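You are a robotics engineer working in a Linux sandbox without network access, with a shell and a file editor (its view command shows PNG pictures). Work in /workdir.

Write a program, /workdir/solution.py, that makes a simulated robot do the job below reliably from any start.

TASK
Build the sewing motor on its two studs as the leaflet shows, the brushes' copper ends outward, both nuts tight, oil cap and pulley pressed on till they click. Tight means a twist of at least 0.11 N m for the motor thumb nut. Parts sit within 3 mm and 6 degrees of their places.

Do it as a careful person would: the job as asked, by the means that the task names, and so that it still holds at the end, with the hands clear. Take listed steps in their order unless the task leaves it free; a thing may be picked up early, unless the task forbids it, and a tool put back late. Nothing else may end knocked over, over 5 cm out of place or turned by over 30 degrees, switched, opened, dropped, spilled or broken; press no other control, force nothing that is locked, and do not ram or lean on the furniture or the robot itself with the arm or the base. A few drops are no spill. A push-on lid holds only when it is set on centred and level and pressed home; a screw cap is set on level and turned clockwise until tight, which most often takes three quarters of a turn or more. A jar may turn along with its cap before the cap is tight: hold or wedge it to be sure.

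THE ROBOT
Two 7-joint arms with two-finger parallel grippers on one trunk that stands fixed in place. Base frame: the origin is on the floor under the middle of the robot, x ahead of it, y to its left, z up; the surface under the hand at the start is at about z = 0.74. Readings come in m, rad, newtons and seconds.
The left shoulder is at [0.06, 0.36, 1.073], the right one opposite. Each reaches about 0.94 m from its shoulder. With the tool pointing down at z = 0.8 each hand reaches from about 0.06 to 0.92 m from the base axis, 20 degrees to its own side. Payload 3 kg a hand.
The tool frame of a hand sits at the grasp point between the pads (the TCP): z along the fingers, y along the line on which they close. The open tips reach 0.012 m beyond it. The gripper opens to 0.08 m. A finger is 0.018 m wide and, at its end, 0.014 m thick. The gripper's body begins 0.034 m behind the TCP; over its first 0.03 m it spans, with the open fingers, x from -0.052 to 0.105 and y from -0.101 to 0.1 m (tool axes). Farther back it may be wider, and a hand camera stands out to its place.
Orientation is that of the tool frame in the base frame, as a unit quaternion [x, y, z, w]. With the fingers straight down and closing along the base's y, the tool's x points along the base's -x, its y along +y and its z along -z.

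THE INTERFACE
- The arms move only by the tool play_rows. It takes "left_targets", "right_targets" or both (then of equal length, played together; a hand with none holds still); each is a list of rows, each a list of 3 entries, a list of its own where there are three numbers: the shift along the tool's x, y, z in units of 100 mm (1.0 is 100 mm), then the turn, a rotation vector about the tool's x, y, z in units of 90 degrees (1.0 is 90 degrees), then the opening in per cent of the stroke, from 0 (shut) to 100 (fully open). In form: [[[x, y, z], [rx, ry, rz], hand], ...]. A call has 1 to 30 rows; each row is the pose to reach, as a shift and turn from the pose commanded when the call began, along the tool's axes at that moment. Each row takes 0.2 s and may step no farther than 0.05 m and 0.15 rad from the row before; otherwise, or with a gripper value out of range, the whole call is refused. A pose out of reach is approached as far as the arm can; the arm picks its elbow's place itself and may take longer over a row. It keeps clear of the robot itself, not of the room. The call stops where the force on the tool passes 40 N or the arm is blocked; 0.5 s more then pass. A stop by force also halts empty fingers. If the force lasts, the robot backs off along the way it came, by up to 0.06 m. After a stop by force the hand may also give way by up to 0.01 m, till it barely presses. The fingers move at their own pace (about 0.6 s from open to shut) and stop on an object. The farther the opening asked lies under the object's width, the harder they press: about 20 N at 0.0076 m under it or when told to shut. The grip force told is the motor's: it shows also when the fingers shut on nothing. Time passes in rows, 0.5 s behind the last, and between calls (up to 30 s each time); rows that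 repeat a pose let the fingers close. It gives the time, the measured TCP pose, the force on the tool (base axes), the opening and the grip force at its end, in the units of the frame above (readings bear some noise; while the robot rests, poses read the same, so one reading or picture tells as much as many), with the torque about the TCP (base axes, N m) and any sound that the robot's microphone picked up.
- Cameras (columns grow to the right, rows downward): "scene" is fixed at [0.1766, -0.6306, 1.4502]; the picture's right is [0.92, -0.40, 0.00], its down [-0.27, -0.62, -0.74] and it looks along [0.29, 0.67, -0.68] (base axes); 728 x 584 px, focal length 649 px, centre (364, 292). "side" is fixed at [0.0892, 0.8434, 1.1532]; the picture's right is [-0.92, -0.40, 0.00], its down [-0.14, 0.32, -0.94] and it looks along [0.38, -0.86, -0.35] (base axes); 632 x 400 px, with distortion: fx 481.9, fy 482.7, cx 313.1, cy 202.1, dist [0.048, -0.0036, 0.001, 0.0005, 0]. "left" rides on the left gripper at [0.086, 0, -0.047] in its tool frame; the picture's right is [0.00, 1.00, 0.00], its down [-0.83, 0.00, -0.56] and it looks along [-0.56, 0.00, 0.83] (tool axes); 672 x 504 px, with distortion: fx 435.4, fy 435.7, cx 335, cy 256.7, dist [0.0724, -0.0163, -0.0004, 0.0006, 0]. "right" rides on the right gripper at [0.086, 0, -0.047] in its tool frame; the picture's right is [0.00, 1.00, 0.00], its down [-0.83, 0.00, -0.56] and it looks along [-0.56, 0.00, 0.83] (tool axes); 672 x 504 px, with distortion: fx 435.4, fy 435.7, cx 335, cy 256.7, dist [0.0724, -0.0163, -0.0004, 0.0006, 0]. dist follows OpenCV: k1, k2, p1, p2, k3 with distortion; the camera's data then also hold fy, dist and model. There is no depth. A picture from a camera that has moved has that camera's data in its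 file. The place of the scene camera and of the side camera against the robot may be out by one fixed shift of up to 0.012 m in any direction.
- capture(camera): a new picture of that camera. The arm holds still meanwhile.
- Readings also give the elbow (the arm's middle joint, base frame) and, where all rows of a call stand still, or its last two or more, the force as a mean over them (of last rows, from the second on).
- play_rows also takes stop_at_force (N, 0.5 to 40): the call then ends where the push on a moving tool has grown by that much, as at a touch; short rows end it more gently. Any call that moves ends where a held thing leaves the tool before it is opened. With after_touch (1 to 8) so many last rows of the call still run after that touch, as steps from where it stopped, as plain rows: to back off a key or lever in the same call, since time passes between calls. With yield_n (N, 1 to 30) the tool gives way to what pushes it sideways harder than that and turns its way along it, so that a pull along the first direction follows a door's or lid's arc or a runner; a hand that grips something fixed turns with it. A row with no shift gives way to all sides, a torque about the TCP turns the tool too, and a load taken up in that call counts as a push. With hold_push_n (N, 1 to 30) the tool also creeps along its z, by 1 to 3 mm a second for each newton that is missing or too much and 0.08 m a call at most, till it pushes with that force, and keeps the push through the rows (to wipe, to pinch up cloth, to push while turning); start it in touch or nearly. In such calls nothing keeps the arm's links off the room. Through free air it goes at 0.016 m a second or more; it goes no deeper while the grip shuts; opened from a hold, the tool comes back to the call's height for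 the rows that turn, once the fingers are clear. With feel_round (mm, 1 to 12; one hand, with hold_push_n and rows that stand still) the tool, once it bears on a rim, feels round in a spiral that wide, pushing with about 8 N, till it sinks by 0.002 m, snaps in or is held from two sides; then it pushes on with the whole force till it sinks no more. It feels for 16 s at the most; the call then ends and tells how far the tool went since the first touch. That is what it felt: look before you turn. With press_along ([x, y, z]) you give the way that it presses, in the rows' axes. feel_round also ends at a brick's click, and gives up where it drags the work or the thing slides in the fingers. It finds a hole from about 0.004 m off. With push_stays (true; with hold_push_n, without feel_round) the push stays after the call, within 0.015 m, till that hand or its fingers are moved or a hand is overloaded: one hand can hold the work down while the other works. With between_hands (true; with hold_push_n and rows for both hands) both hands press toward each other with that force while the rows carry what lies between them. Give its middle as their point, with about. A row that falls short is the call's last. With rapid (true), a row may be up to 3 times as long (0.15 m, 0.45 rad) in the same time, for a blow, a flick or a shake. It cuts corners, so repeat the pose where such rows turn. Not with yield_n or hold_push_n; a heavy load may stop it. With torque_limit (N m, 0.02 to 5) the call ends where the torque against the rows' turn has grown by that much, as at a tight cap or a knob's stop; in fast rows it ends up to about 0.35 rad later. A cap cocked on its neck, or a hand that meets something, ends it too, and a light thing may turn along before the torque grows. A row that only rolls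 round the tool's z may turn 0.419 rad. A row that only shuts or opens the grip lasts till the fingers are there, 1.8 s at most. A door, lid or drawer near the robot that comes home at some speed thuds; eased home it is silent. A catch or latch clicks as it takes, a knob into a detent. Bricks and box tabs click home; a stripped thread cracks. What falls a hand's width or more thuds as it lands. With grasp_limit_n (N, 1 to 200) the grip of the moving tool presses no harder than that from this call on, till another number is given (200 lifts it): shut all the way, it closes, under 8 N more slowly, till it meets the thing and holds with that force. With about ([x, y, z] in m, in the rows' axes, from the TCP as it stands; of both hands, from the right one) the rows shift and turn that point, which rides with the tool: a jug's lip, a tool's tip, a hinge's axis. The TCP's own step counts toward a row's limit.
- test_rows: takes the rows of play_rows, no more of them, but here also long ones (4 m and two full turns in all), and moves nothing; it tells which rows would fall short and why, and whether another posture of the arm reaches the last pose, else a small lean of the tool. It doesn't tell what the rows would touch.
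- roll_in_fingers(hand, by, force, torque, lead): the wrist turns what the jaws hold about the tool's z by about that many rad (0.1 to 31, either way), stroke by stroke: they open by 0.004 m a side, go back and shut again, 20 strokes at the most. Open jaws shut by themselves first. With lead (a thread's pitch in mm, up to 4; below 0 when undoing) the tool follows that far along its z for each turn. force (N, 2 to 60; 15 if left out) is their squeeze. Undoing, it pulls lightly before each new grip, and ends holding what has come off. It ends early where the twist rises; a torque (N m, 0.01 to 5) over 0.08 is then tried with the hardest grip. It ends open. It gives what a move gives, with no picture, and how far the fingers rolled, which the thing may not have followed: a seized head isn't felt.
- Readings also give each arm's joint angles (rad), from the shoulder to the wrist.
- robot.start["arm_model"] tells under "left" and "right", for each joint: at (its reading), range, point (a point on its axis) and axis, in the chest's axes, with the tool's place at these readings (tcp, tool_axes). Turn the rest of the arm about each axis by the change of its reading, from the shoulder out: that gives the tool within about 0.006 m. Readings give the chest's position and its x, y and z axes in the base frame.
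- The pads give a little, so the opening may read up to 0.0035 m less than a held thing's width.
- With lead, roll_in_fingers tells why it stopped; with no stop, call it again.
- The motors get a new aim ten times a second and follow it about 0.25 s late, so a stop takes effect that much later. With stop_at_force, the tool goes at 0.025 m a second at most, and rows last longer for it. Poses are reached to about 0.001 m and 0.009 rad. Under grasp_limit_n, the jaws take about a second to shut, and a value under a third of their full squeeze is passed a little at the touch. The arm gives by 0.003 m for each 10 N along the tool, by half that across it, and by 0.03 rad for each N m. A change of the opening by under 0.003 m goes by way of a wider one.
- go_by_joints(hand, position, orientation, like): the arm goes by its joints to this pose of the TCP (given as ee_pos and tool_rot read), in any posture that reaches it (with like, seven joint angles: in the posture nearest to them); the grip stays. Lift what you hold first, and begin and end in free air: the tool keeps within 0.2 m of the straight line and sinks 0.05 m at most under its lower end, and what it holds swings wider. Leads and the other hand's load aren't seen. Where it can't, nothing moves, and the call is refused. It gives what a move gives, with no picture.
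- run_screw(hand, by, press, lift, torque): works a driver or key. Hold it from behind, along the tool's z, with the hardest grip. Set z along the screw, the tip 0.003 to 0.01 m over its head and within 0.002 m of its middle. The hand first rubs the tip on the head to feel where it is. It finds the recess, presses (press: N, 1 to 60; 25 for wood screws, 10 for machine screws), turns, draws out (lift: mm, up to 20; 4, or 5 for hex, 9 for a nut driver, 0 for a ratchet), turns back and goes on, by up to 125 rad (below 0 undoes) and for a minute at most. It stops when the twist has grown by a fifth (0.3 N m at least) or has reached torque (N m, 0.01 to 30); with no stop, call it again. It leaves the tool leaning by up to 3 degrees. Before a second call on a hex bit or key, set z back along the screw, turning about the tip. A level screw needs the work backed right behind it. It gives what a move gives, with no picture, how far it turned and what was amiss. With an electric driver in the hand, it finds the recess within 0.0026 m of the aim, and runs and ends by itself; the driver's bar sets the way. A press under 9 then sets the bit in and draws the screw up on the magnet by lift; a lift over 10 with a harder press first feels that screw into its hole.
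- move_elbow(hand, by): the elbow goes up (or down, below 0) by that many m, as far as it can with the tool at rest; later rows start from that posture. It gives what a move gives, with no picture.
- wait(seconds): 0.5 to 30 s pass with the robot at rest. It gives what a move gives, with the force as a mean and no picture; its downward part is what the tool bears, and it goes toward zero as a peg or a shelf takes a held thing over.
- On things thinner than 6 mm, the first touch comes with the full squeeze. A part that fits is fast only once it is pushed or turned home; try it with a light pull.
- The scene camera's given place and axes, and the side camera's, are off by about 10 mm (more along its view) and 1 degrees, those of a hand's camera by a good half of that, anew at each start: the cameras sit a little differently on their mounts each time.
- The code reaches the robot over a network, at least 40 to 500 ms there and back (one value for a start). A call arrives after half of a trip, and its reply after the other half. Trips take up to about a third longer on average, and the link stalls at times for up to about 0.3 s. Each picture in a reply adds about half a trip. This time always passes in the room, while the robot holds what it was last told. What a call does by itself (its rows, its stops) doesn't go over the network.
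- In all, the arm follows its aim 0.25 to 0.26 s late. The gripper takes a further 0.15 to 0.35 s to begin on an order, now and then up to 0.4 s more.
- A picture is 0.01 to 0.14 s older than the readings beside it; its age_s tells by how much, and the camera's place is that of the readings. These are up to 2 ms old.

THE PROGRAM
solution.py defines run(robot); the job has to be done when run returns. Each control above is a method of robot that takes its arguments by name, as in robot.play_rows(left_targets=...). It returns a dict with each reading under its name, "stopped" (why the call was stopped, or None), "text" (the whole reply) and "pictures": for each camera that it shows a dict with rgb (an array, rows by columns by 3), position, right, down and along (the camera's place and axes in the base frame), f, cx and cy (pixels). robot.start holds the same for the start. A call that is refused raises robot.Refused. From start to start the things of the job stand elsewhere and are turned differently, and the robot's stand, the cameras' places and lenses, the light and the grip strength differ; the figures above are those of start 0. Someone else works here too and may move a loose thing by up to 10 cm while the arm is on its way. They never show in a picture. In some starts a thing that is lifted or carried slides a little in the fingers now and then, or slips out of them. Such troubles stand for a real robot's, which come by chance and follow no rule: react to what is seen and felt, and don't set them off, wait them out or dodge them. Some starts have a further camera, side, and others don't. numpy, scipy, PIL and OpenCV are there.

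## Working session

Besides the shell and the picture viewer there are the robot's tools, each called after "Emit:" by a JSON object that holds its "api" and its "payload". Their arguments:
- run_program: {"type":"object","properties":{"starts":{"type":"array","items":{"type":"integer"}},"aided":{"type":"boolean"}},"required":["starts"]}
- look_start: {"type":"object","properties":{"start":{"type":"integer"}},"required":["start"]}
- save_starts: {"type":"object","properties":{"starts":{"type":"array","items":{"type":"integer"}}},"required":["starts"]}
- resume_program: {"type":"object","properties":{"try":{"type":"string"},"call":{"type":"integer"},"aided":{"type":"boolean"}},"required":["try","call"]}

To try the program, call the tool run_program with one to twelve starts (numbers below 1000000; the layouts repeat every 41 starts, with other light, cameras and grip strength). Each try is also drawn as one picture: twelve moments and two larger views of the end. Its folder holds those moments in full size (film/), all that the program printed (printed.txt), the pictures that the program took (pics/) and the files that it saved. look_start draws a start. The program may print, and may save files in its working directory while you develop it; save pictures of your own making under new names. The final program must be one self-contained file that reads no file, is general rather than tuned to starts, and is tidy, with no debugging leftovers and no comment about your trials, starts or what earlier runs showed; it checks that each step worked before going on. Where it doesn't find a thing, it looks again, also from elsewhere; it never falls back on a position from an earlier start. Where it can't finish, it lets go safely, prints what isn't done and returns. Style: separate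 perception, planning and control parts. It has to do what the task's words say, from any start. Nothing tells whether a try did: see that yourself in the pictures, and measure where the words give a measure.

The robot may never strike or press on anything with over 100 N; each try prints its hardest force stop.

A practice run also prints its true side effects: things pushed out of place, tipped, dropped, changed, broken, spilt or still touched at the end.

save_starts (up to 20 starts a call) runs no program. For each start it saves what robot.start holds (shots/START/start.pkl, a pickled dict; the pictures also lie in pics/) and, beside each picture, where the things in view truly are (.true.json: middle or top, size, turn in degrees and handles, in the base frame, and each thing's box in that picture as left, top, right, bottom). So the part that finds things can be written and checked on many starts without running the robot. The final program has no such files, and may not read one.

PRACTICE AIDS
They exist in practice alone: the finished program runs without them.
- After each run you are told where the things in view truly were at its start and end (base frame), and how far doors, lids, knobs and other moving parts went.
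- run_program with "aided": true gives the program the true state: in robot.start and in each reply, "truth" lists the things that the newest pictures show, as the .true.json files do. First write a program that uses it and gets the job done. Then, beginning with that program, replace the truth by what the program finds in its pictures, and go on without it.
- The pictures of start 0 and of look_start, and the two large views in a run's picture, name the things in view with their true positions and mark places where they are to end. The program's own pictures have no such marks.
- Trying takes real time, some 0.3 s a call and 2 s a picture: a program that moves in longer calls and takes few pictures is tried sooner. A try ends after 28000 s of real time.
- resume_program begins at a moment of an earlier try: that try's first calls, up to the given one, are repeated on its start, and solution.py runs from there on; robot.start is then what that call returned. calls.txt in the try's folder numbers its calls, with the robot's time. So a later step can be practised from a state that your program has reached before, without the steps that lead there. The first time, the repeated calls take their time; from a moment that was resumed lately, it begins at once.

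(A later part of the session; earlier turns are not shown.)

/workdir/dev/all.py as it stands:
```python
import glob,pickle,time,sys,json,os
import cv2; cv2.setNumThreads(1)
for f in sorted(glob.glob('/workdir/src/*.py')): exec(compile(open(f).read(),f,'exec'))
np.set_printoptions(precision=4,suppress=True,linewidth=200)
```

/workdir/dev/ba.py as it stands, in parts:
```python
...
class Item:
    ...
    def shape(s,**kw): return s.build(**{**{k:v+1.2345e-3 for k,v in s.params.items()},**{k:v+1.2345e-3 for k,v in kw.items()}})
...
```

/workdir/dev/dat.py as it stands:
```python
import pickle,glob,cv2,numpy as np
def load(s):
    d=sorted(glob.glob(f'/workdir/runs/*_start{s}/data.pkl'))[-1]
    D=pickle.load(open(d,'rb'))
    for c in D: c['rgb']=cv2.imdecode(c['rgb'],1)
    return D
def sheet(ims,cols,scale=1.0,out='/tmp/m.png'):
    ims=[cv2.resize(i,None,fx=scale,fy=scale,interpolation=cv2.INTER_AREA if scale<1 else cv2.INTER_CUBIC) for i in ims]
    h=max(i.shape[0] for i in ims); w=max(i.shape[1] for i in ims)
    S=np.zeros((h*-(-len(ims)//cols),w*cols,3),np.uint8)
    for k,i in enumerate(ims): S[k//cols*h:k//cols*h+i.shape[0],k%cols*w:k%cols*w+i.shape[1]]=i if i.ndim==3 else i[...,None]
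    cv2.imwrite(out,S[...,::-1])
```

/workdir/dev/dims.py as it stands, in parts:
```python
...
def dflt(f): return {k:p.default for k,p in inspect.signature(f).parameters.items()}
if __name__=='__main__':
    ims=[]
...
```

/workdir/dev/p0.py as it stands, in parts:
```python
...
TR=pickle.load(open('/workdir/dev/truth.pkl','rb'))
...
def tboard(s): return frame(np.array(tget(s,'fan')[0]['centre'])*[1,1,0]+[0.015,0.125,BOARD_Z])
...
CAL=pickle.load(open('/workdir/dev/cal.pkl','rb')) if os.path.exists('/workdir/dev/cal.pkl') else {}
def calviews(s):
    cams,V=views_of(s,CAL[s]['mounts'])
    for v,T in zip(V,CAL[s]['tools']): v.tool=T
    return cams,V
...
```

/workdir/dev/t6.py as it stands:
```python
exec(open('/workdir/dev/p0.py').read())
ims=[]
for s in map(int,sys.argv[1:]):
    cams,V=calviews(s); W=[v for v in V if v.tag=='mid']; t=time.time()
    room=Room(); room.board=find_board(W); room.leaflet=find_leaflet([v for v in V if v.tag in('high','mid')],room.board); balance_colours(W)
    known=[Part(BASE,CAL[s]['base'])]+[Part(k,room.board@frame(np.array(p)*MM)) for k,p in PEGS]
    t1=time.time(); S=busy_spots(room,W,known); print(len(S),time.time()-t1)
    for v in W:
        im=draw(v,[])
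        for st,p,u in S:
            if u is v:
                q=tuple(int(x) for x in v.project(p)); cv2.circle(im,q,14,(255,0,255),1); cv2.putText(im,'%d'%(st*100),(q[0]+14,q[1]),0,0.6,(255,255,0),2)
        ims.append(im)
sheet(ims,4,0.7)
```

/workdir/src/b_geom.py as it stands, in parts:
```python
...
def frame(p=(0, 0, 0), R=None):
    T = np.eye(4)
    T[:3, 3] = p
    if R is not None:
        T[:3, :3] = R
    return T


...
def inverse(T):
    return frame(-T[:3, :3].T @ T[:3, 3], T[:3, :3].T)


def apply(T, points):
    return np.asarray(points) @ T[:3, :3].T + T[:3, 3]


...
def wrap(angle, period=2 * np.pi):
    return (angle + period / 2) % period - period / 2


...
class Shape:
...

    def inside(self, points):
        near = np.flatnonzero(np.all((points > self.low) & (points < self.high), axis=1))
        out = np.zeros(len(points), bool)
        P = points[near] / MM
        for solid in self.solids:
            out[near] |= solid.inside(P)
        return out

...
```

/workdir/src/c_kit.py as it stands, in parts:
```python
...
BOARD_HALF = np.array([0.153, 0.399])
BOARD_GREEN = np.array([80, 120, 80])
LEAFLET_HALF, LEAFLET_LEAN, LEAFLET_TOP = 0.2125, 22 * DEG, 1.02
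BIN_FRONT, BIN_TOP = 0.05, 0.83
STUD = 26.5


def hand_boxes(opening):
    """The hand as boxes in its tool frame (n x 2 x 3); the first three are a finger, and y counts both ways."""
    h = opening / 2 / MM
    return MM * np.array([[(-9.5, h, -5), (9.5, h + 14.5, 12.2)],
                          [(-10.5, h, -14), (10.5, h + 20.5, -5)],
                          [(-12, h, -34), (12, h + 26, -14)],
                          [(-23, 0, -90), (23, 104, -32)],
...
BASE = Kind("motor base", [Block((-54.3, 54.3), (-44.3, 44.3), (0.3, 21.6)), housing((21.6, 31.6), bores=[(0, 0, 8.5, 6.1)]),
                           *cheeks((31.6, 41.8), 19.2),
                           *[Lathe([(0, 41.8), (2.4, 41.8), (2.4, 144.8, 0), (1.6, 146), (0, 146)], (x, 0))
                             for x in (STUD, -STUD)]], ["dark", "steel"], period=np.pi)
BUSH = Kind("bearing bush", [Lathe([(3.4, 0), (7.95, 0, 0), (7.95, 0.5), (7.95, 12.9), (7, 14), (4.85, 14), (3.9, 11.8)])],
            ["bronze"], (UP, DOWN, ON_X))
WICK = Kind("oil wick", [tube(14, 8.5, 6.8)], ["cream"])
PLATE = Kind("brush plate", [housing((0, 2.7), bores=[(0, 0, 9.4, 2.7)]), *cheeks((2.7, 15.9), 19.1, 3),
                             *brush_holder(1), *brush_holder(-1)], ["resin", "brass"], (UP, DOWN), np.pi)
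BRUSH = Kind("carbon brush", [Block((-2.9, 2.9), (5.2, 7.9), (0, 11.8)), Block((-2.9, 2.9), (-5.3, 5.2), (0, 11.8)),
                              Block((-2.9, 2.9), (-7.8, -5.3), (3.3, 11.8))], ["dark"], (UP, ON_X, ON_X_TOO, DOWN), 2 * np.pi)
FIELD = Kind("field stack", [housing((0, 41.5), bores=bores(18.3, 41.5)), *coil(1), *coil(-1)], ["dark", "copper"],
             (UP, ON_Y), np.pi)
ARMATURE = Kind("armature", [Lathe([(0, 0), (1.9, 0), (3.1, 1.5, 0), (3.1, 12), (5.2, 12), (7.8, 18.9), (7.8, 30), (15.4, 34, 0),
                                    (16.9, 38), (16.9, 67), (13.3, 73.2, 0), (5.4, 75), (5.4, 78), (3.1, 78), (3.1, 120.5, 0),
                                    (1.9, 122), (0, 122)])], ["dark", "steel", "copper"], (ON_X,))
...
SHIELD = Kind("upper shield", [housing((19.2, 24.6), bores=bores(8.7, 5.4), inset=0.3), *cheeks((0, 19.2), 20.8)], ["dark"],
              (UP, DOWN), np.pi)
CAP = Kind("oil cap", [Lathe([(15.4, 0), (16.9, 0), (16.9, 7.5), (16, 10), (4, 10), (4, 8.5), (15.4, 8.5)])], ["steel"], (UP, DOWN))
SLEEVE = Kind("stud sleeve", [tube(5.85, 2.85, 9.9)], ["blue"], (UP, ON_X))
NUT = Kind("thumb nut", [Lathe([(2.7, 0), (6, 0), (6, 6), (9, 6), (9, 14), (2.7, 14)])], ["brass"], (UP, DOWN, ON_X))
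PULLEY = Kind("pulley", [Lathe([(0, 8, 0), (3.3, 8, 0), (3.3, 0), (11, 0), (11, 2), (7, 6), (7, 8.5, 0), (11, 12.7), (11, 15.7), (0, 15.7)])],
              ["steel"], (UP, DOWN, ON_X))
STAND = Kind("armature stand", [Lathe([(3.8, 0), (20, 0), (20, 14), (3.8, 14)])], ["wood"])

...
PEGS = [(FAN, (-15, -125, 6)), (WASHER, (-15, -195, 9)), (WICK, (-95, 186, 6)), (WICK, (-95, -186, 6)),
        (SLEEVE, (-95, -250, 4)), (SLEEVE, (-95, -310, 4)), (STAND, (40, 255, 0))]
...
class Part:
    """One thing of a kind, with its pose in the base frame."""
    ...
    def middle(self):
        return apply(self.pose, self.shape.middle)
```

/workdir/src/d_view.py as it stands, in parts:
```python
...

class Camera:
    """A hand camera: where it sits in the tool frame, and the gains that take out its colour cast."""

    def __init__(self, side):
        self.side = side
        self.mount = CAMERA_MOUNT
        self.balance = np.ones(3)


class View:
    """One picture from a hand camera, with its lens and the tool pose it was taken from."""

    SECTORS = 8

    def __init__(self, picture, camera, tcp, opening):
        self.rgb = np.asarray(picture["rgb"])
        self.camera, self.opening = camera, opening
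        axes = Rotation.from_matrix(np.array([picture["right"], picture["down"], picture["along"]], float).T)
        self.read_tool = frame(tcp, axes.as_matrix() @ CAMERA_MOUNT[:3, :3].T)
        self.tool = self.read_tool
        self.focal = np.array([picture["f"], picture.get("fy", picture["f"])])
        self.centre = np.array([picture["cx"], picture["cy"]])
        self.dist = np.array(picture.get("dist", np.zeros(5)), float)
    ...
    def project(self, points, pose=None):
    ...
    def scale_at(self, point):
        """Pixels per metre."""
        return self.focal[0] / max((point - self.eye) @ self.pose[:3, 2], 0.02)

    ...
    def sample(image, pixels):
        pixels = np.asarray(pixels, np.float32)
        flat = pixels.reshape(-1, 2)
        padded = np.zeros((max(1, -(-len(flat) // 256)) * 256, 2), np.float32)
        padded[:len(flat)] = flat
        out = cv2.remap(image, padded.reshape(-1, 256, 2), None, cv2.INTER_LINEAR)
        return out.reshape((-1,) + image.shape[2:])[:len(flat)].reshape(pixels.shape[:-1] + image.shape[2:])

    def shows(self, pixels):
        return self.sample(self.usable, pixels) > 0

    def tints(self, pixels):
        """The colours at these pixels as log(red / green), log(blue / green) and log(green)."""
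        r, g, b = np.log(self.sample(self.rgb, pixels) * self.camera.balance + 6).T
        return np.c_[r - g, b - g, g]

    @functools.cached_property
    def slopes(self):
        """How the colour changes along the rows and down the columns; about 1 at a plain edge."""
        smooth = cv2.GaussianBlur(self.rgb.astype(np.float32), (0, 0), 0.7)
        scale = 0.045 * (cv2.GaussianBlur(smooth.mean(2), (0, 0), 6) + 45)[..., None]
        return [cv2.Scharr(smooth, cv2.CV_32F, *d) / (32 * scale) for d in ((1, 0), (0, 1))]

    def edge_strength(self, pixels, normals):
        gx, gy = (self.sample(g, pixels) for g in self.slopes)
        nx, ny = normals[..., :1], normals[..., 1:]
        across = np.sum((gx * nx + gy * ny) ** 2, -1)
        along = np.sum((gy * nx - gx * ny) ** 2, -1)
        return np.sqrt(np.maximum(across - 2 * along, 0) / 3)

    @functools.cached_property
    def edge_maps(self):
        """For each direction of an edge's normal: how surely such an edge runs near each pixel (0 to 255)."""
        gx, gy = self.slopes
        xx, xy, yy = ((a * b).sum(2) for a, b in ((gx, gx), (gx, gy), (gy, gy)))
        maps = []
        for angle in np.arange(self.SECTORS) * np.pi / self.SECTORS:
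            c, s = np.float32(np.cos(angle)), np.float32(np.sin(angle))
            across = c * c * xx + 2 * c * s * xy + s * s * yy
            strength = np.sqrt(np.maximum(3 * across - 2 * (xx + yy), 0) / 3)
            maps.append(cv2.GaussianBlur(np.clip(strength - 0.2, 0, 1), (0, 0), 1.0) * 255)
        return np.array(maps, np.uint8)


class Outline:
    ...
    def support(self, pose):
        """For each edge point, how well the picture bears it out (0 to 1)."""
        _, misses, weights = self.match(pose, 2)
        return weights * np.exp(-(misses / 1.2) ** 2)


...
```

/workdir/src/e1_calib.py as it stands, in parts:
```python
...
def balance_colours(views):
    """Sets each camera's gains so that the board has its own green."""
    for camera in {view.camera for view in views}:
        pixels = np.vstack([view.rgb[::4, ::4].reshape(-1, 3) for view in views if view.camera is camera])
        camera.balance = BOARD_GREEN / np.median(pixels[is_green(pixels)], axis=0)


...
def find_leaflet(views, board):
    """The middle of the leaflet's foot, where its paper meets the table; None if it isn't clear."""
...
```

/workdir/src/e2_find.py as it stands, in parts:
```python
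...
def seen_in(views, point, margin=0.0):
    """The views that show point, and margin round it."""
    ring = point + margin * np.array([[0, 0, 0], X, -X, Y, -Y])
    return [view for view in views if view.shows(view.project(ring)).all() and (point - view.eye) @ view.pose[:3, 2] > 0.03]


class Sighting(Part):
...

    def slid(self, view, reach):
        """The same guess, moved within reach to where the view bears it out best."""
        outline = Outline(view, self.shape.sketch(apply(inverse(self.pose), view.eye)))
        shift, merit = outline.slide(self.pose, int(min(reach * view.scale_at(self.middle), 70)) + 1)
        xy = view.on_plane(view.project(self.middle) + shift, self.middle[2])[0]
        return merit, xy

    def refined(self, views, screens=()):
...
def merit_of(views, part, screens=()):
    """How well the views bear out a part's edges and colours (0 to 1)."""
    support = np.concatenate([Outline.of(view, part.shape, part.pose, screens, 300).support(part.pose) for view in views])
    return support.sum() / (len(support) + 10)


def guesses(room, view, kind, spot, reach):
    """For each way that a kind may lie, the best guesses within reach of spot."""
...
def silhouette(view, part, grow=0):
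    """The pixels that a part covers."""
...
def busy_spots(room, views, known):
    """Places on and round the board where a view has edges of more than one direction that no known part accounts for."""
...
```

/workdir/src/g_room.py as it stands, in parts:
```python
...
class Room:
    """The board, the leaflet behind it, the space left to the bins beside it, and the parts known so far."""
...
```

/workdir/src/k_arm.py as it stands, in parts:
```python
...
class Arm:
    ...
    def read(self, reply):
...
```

View /workdir/start0/pics/000_scene.png

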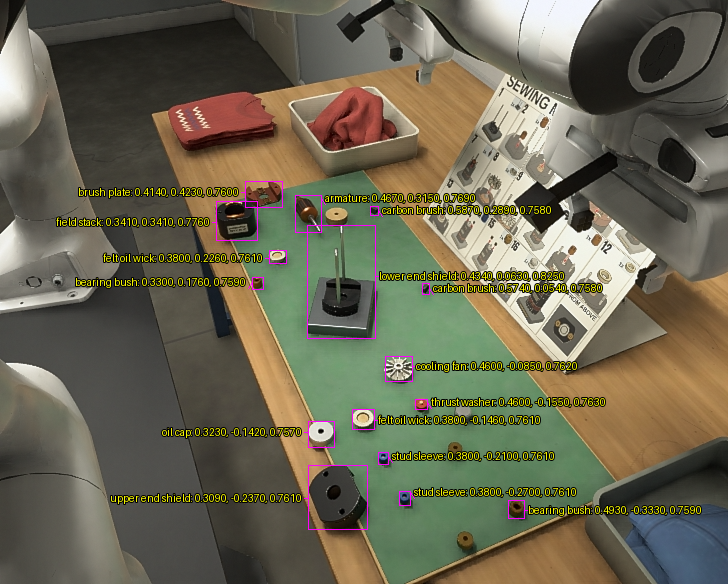

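```bash
cd /workdir; export OMP_NUM_THREADS=1 OPENBLAS_NUM_THREADS=1; python dev/t6.py 45; python - <<'E'
exec(open('/workdir/dev/p0.py').read())
print(TR[45][0]); print([ (t['name'][:12],np.round(t['centre'],3).tolist(),t['tilt']) for t in TR[45]])
E
```

```text
110 1.1905300617218018
{'name': 'lower end shield', 'centre': [0.479, 0.072, 0.825], 'size': [0.11, 0.09, 0.146], 'yaw': -36.0, 'tilt': 0, 'foot_top_z': [0.752, 0.898]}
[('lower end sh', [0.479, 0.072, 0.825], 0), ('bearing bush', [0.338, 0.501, 0.748], 90), ('felt oil wic', [0.33, 0.276, 0.761], 0), ('bearing bush', [0.237, 0.274, 0.747], 0), ('felt oil wic', [0.33, -0.096, 0.761], 0), ('brush plate', [0.482, -0.08, 0.76], 0), ('carbon brush', [0.291, 0.136, 0.758], 0), ('carbon brush', [0.464, 0.425, 0.758], 0), ('field stack', [0.401, 0.216, 0.776], 0), ('armature', [0.413, 0.405, 0.769], 90), ('cooling fan', [0.41, -0.035, 0.762], 0), ('thrust washe', [0.41, -0.105, 0.763], 0), ('upper end sh', [0.595, -0.232, 0.76], 13), ('stud sleeve', [0.33, -0.16, 0.761], 0), ('stud sleeve', [0.33, -0.22, 0.761], 0), ('oil cap', [0.369, 0.037, 0.757], 0)]
```

View /tmp/m.png

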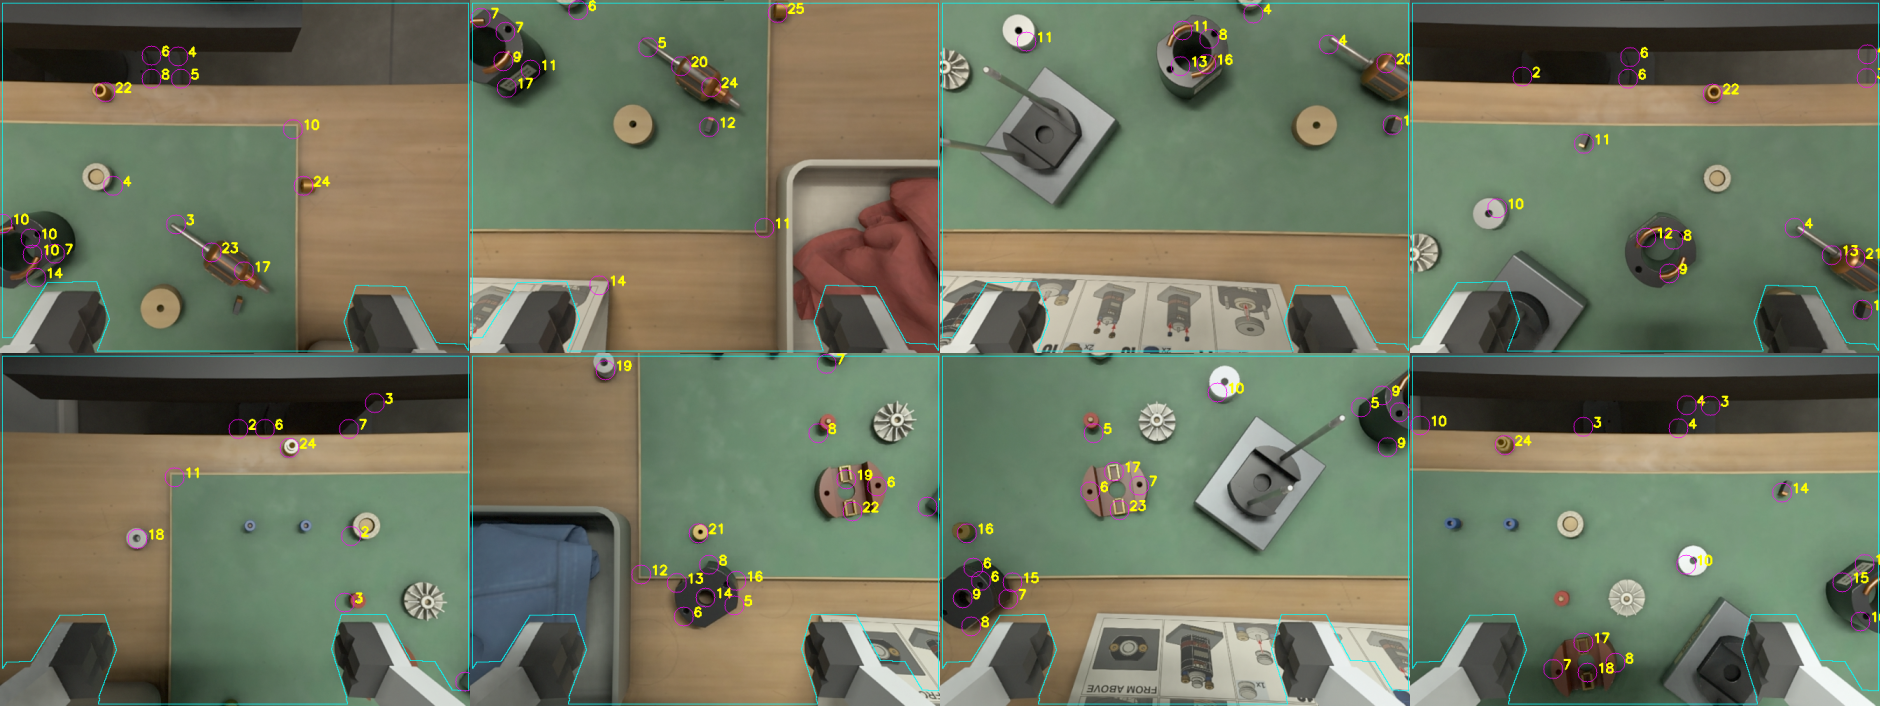

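```bash
cd /workdir; cat dev/t2.py dev/t5.py; python - <<'E'
import re
p='/workdir/src/c_kit.py'; s=open(p).read()
s=s.replace("BOARD_GREEN = np.array([80, 120, 80])","BOARD_GREEN = np.array([88, 120, 95])")
s=s.replace('''STUD = 26.5
''','''STUD = 26.5

# Each colour is a line between two tints (log red / green, log blue / green), from shade to shine.
PALETTE = {"board": [(-0.33, -0.24), (-0.26, -0.18)], "table": [(0.17, -0.25), (0.27, -0.36)],
           "dark": [(0.02, 0.02), (-0.12, -0.08)], "steel": [(0.02, 0.02), (-0.14, -0.1)],
           "cream": [(0, -0.03), (0.05, -0.16)], "brass": [(0.02, -0.3), (0.5, -1.15)],
           "resin": [(0.15, -0.03), (0.6, -0.28)], "copper": [(0.36, -0.36), (0.65, -0.85)],
           "red": [(0.55, -0.05), (1, -0.1)], "blue": [(-0.14, 0.22), (-0.35, 0.55)]}
''')
s=s.replace('["bronze"]','["brass"]').replace('["wood"]','["table"]')
open(p,'w').write(s)
p='/workdir/src/d_view.py'; s=open(p).read()
s=s.replace('''        return [cv2.Scharr(smooth, cv2.CV_32F, *d) / (32 * scale) for d in ((1, 0), (0, 1))]
''','''        return [(cv2.Scharr(smooth, cv2.CV_32F, *d) * (self.SLOPE_STEPS / 32) / scale).astype(np.int16) for d in ((1, 0), (0, 1))]
''').replace('''about 1 at a plain edge."""''','''about SLOPE_STEPS at a plain edge."""''')
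s=s.replace("gx, gy = (self.sample(g, pixels) for g in self.slopes)","gx, gy = (self.sample(g, pixels) / np.float32(self.SLOPE_STEPS) for g in self.slopes)")
s=s.replace("        gx, gy = self.slopes\n","        gx, gy = (g / np.float32(self.SLOPE_STEPS) for g in self.slopes)\n")
s=s.replace("    SECTORS = 8\n","    SECTORS = 8\n    SLOPE_STEPS = 512\n")
s=s.replace('''    @functools.cached_property
    def slopes''','''    def colour_share(self, points, colours):
        """How many of the points show one of the colours rather than the board, the table or some other."""
        pixels = self.project(points)
        tints = self.tints(pixels[self.shows(pixels)])
        own, ground = tint_gap(tints, colours), tint_gap(tints, ["board", "table"])
        return np.sum((own < 0.17) & (own < ground + 0.02) | (tints[:, 2] > 5.4) & (ground > 0.12)) / max(len(tints), 1)

    @functools.cached_property
    def slopes''')
s=s.replace('''class Camera:''','''def tint_gap(tints, colours):
    """How far each tint lies from the nearest of the named colours."""
    gaps = []
    for a, b in np.array([PALETTE[name] for name in colours], float):
        share = np.clip((tints[:, :2] - a) @ (b - a) / np.sum((b - a) ** 2), 0, 1)
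        gaps.append(np.linalg.norm(tints[:, :2] - a - np.outer(share, b - a), axis=1))
    return np.min(gaps, axis=0)


class Camera:''')
open(p,'w').write(s)
p='/workdir/src/e2_find.py'; s=open(p).read()
s=s.replace('''    return support.sum() / (len(support) + 10)
''','''    core = apply(part.pose, part.shape.core)
    colour = np.mean([view.colour_share(core, part.kind.colours) for view in views])
    return support.sum() / (len(support) + 10) * min(1.0, 0.25 + 1.25 * colour)
''')
s+='''

def overlap(a, b):
    """Whether two parts would take up the same room."""
    if np.linalg.norm(a.middle - b.middle) > a.shape.radius + b.shape.radius:
        return False
    small, large = sorted((a, b), key=lambda part: part.shape.radius)
    points = apply(inverse(large.pose) @ small.pose, small.shape.core)
    return bool(np.mean(large.shape.inside(points)) > 0.1 or np.linalg.norm((a.middle - b.middle)[:2]) < 0.8 * np.sort(large.shape.high - large.shape.low)[1] / 2)


def candidates(room, views, kind, spots, known):
    """Refined sightings of one kind near the spots, the best first."""
    radius = kind.shape.radius
    disc = np.array([[r * np.cos(a), r * np.sin(a), 0] for r in (0.15, 0.4, 0.65) for a in np.arange(0, 6.2, 0.4)]) * radius
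    tried, rough = [], []
    for _, spot, view in spots:
        again = sum(np.linalg.norm(spot - other) < 0.45 * radius + 0.003 for other in tried)
        if again < 2 and view.colour_share(spot + disc, kind.colours) > 0.12:
            tried.append(spot)
            rough += [guess for guess in guesses(room, view, kind, spot, 0.7 * radius + 0.003)
                      if view.colour_share(apply(guess.pose, kind.shape.core), kind.colours) > 0.3
                      and not any(overlap(guess, part) for part in known)]
    found, started = [], []
    for guess in sorted(rough, key=lambda guess: -guess.merit):
        if len(found) < 14 and not any(guess.resembles(other) for other in started):
            started.append(guess)
            near = sorted(seen_in(views, guess.middle), key=lambda view: -view.scale_at(guess.middle))[:3]
            if near:
                found.append(guess.refined(near, [p for p in known if np.linalg.norm(p.middle - guess.middle) < 0.13]))
    return sorted(found, key=lambda sighting: -sighting.merit)
'''
s=s.replace('''    def slid(self, view, reach):''','''    def resembles(self, other):
        period = self.kind.period if abs(self.rest[2, 2]) > 0.5 else 2 * np.pi
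        turned = abs(wrap(self.yaw - other.yaw, period)) if period else 0
        return self.rest is other.rest and np.linalg.norm(self.middle - other.middle) + turned * self.shape.radius < 0.003

    def slid(self, view, reach):''')
open(p,'w').write(s)
p='/workdir/src/b_geom.py'; s=open(p).read()
s=s.replace('''    def inside(self, points):
        near''','''    @functools.cached_property
    def core(self):
        """Some points that lie well within the outline, from whichever side it is seen."""
        points = self.middle + 0.85 * (self.skin - self.middle)
        return points[np.linspace(0, len(points) - 1, 80).astype(int)]

    def inside(self, points):
        near''')
open(p,'w').write(s)
E
cat > dev/t8.py <<'E'
exec(open('/workdir/dev/p0.py').read())
NAME={'lower':BASE,'bearing':BUSH,'brush plate':PLATE,'carbon':BRUSH,'field':FIELD,'upper':SHIELD,'cap':CAP,'armature':ARMATURE}
def kind_of(t): return next((NAME[n] for n in NAME if n in t['name']),None)
def setup(s):
    cams,V=calviews(s); W=[v for v in V if v.tag=='mid']
    room=Room(); room.board=tboard(s); room.leaflet=find_leaflet([v for v in V if v.tag in('high','mid')],room.board); balance_colours(W)
    known=[Part(BASE,CAL[s]['base'])]+[Part(k,room.board@frame(np.array(p)*MM)) for k,p in PEGS]
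    return room,V,W,known
def tall(W):
    out=[]
    for v in W:
        for t in v.truth:
            if kind_of(t) and not any(u['name']==t['name'] and np.linalg.norm(np.array(u['centre'])-t['centre'])<.003 for u in out): out.append(t)
    return out
if __name__=='__main__':
  for s in map(int,sys.argv[1:]):
    room,V,W,known=setup(s); TT=tall(W); t=time.time()
    S=sorted([x for x in busy_spots(room,W,known) if x[0]>0.055],key=lambda x:-x[0]); print(s,len(S),time.time()-t)
    for kind in (FIELD,PLATE,SHIELD,ARMATURE,CAP,PULLEY,NUT,BUSH,BRUSH):
        t=time.time(); C=candidates(room,W,kind,S,known)
        def lab(c):
            u=min(TT,key=lambda u:np.linalg.norm(c.middle[:2]-u['centre'][:2])); d=np.linalg.norm(c.middle[:2]-u['centre'][:2])*1000
            return '%.2f r%d %s'%(c.merit,[r is c.rest for r in kind.rests].index(True),'%s%.0f'%(kind_of(u).name[-5:],d) if d<25 else np.round(c.middle[:2],2))
        print(' ',kind.name,'%.1fs'%(time.time()-t),' | '.join(lab(c) for c in C[:7]))
        if kind.shape.radius>0.02 and C:
            known.append(C[0]); S=[x for x in S if not silhouette(x[2],C[0],2)[tuple(np.clip(x[2].project(x[1]).astype(int)[::-1],0,[503,671]))]]
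E
export OMP_NUM_THREADS=1 OPENBLAS_NUM_THREADS=1; python dev/t8.py 45 46
```

```text
exec(open('/workdir/dev/p0.py').read())
out={}
for s in range(int(sys.argv[1]),int(sys.argv[2])):
    t=time.time(); cams,V=views_of(s)
    B=find_board([v for v in V if v.tag=='high']); t1=time.time()
    rng=np.random.default_rng(s)
    base=Part(BASE,nudged(tbase(s),np.r_[rng.normal(0,0.005,2),0,0,0,rng.normal(0,2*DEG)]))
    W=[v for v in V if v.tag!='near']
    calibrate(W,[base]); t2=time.time()
    sup=[Outline.of(v,BASE.shape,base.pose).support(base.pose).mean() for v in W if v.tag=='base']
    print(s,'board',((B-tboard(s))[:2,3]*1e3).round(1),round(yaw_of(B)/DEG,1),'base',((base.pose-tbase(s))[:2,3]*1e3).round(1),round(wrap(yaw_of(base.pose)-yaw_of(tbase(s)))/DEG,1),
      *[(np.r_[(c.mount-CAMERA_MOUNT)[:3,3]*1e3,turn_vector(c.mount[:3,:3]@CAMERA_MOUNT[:3,:3].T)/DEG]).round(1) for c in cams.values()],'sup %.2f %.2f'%(min(sup),np.mean(sup)),'t %.1f %.1f'%(t1-t,t2-t1),flush=True)
    out[s]=dict(mounts={h:c.mount for h,c in cams.items()},base=base.pose,tools=[v.tool for v in V])
pickle.dump(out,open(f'/tmp/cal{sys.argv[1]}.pkl','wb'))
exec(open('/workdir/dev/p0.py').read())
ims=[]
for s in range(41,81):
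    cams,V=calviews(s); W=[v for v in V if v.tag in('high','mid')]; t=time.time()
    B=find_board(W); L=find_leaflet(W,B)
    print(s,((B-tboard(s))[:2,3]*1e3).round(1),round(yaw_of(B)/DEG,1),None if L is None else (((inverse(B)@L)[:2,3]*1e3).round(0),round(yaw_of(L)/DEG,1)),end='; ')
    o=B@frame(X*0.2); tops=[top_view(v,o,(0.1,0.45),0.002,TABLE_Z) for v in W]
    im=(sum(r*k[...,None] for r,k in tops)/np.maximum(1,sum(k for r,k in tops))[...,None]).astype(np.uint8)
    if L is not None:
        p=(apply(inverse(o)@L,[[0,-LEAFLET_HALF,0],[0,LEAFLET_HALF,0]])[:,:2]+(0.1,0.45))/0.002
        cv2.line(im,*[tuple(int(x) for x in q[::-1]) for q in p],(255,0,255),1)
    ims.append(im)
sheet(ims,4)
45 88 1.1434972286224365
  field stack 20.5s 0.66 r0 stack0 | 0.66 r0 stack0 | 0.66 r0 stack0 | 0.66 r0 stack0 | 0.50 r0 stack0 | 0.36 r0 stack1 | 0.35 r0 stack0
  brush plate 14.6s 0.70 r0 plate0 | 0.70 r0 plate0 | 0.61 r0 plate0 | 0.55 r1 plate0 | 0.55 r1 plate0 | 0.50 r1 plate0 | 0.47 r1 plate0
  upper shield 9.7s 0.59 r0 hield1 | 0.56 r0 hield1 | 0.54 r0 hield1 | 0.49 r0 hield1 | 0.25 r0 hield1 | 0.24 r0 hield1 | 0.20 r1 hield3
  armature 8.1s 0.50 r0 ature1 | 0.40 r0 ature1 | 0.38 r0 ature1 | 0.36 r0 ature17 | 0.34 r0 ature1 | 0.33 r0 ature17 | 0.22 r0 [0.58 0.51]
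  oil cap 0.9s 0.64 r0 l cap0 | 0.37 r1 l cap1 | 0.30 r1 [ 0.62 -0.24] | 0.21 r1 [ 0.34 -0.35] | 0.19 r0 [ 0.34 -0.35] | 0.12 r0 [0.21 0.17] | 0.10 r0 [0.21 0.32]
  pulley 2.6s 0.65 r1 [ 0.34 -0.34] | 0.64 r0 [ 0.34 -0.34] | 0.25 r0 l cap7 | 0.23 r0 l cap8 | 0.22 r1 [ 0.24 -0.17] | 0.22 r2 [ 0.35 -0.35] | 0.21 r0 l cap8
  thumb nut 2.1s 0.67 r0 [ 0.53 -0.24] | 0.47 r1 [ 0.24 -0.17] | 0.46 r0 [ 0.24 -0.17] | 0.43 r1 [ 0.53 -0.24] | 0.43 r1  bush0 | 0.41 r1  bush1 | 0.36 r2  bush2
  bearing bush 2.1s 0.65 r0  bush0 | 0.56 r0 [ 0.24 -0.17] | 0.54 r1 [ 0.24 -0.17] | 0.47 r1 [ 0.53 -0.24] | 0.46 r1  bush1 | 0.46 r2  bush1 | 0.42 r2  bush1
  carbon brush 6.9s 0.37 r3 brush1 | 0.35 r0 brush1 | 0.29 r3 [ 0.24 -0.17] | 0.28 r0 [ 0.24 -0.17] | 0.26 r1 [ 0.24 -0.17] | 0.26 r3 [ 0.24 -0.17] | 0.25 r0 [ 0.24 -0.17]
46 101 1.3706071376800537
  field stack 33.6s 0.76 r0 stack0 | 0.76 r0 stack0 | 0.76 r0 stack0 | 0.76 r0 stack0 | 0.47 r0 stack0 | 0.45 r0 stack0 | 0.39 r0 stack0
  brush plate 21.3s 0.65 r0 plate0 | 0.65 r0 plate0 | 0.35 r1 hield4 | 0.34 r1 hield4 | 0.33 r1 hield3 | 0.30 r1 hield7 | 0.30 r1 hield7
  upper shield 16.1s 0.61 r0 hield0 | 0.60 r0 hield0 | 0.60 r0 hield0 | 0.28 r1 hield0 | 0.24 r1 [0.64 0.  ] | 0.23 r1 hield8 | 0.23 r0 hield3
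  armature 17.8s 0.51 r0 ature0 | 0.36 r0 ature1 | 0.32 r0 ature2 | 0.30 r0 ature17 | 0.26 r0 [ 0.65 -0.01] | 0.24 r0 [ 0.57 -0.33] | 0.22 r0 [0.58 0.51]
  oil cap 1.3s 0.67 r0 l cap0 | 0.37 r1 l cap1 | 0.22 r0 [0.29 0.03] | 0.21 r0 [ 0.62 -0.01] | 0.20 r1 [0.29 0.03] | 0.18 r0 [ 0.21 -0.19] | 0.18 r1 [0.29 0.03]
  pulley 4.3s 0.35 r0 [0.29 0.03] | 0.29 r1 [0.3  0.03] | 0.22 r2 [ 0.63 -0.03] | 0.21 r2 [ 0.63 -0.02] | 0.17 r0 [ 0.22 -0.23] | 0.17 r1 [ 0.24 -0.05] | 0.16 r1 [ 0.22 -0.23]
  thumb nut 2.2s 0.53 r1 [ 0.24 -0.05] | 0.52 r1 [ 0.24 -0.15] | 0.48 r0 [ 0.24 -0.15] | 0.46 r1  bush2 | 0.43 r0 [ 0.24 -0.05] | 0.42 r0 [ 0.24 -0.05] | 0.41 r0 [ 0.24 -0.15]
  bearing bush 2.1s 0.67 r0  bush0 | 0.62 r0  bush0 | 0.60 r1 [ 0.24 -0.05] | 0.58 r0 [ 0.24 -0.15] | 0.56 r1 [ 0.24 -0.15] | 0.54 r0 [ 0.24 -0.05] | 0.46 r1  bush0
  carbon brush 11.7s 0.27 r0 [ 0.2  -0.21] | 0.27 r3 [ 0.2  -0.21] | 0.26 r0 [ 0.2  -0.21] | 0.19 r1 [ 0.23 -0.04] | 0.15 r3  bush5 | 0.14 r0  bush3 | 0.13 r3  bush4
```

```bash
cd /workdir; export OMP_NUM_THREADS=1 OPENBLAS_NUM_THREADS=1; python -m cProfile -s tottime dev/t8.py 45 | grep -A22 tottime | cut -c1-150
```

```text
   ncalls  tottime  percall  cumtime  percall filename:lineno(function)
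    13180   19.392    0.001   27.253    0.002 d_view.py:157(slide)
   204138    5.968    0.000    5.968    0.000 {method 'reduce' of 'numpy.ufunc' objects}
    14808    3.436    0.000   15.478    0.001 g_room.py:33(rest_pose)
   246172    3.143    0.000    3.282    0.000 b_geom.py:36(apply)
    46029    2.775    0.000    7.188    0.000 d_view.py:63(project)
 10250478    2.697    0.000    2.699    0.000 {built-in method builtins.max}
     3269    1.852    0.001    6.753    0.002 b_geom.py:214(hides)
    54649    1.491    0.000    1.972    0.000 _index_tricks_impl.py:344(__getitem__)
     3358    1.483    0.000    4.644    0.001 b_geom.py:206(inside)
    72709    1.418    0.000    1.418    0.000 b_geom.py:12(turn)
    61555    1.265    0.000    7.617    0.000 g_room.py:26(board_gap)
   137904    1.236    0.000    2.634    0.000 b_geom.py:32(inverse)
    11448    1.067    0.000    1.141    0.000 b_geom.py:160(in_outline)
   194881    0.919    0.000    1.351    0.000 numeric.py:1420(normalize_axis_tuple)
   182742    0.850    0.000    1.163    0.000 _twodim_base_impl.py:176(eye)
4336123/4334807    0.816    0.000    0.817    0.000 {built-in method builtins.len}
    25152    0.778    0.000    3.023    0.000 d_view.py:72(on_plane)
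    96337    0.650    0.000    2.297    0.000 numeric.py:1482(moveaxis)
    86322    0.628    0.000    1.210    0.000 _linalg.py:2623(norm)
   166469    0.613    0.000    1.671    0.000 b_geom.py:20(frame)
    46585    0.601    0.000    7.679    0.000 g_room.py:30(floor)
    25152    0.598    0.000    0.598    0.000 {undistortPoints}
```

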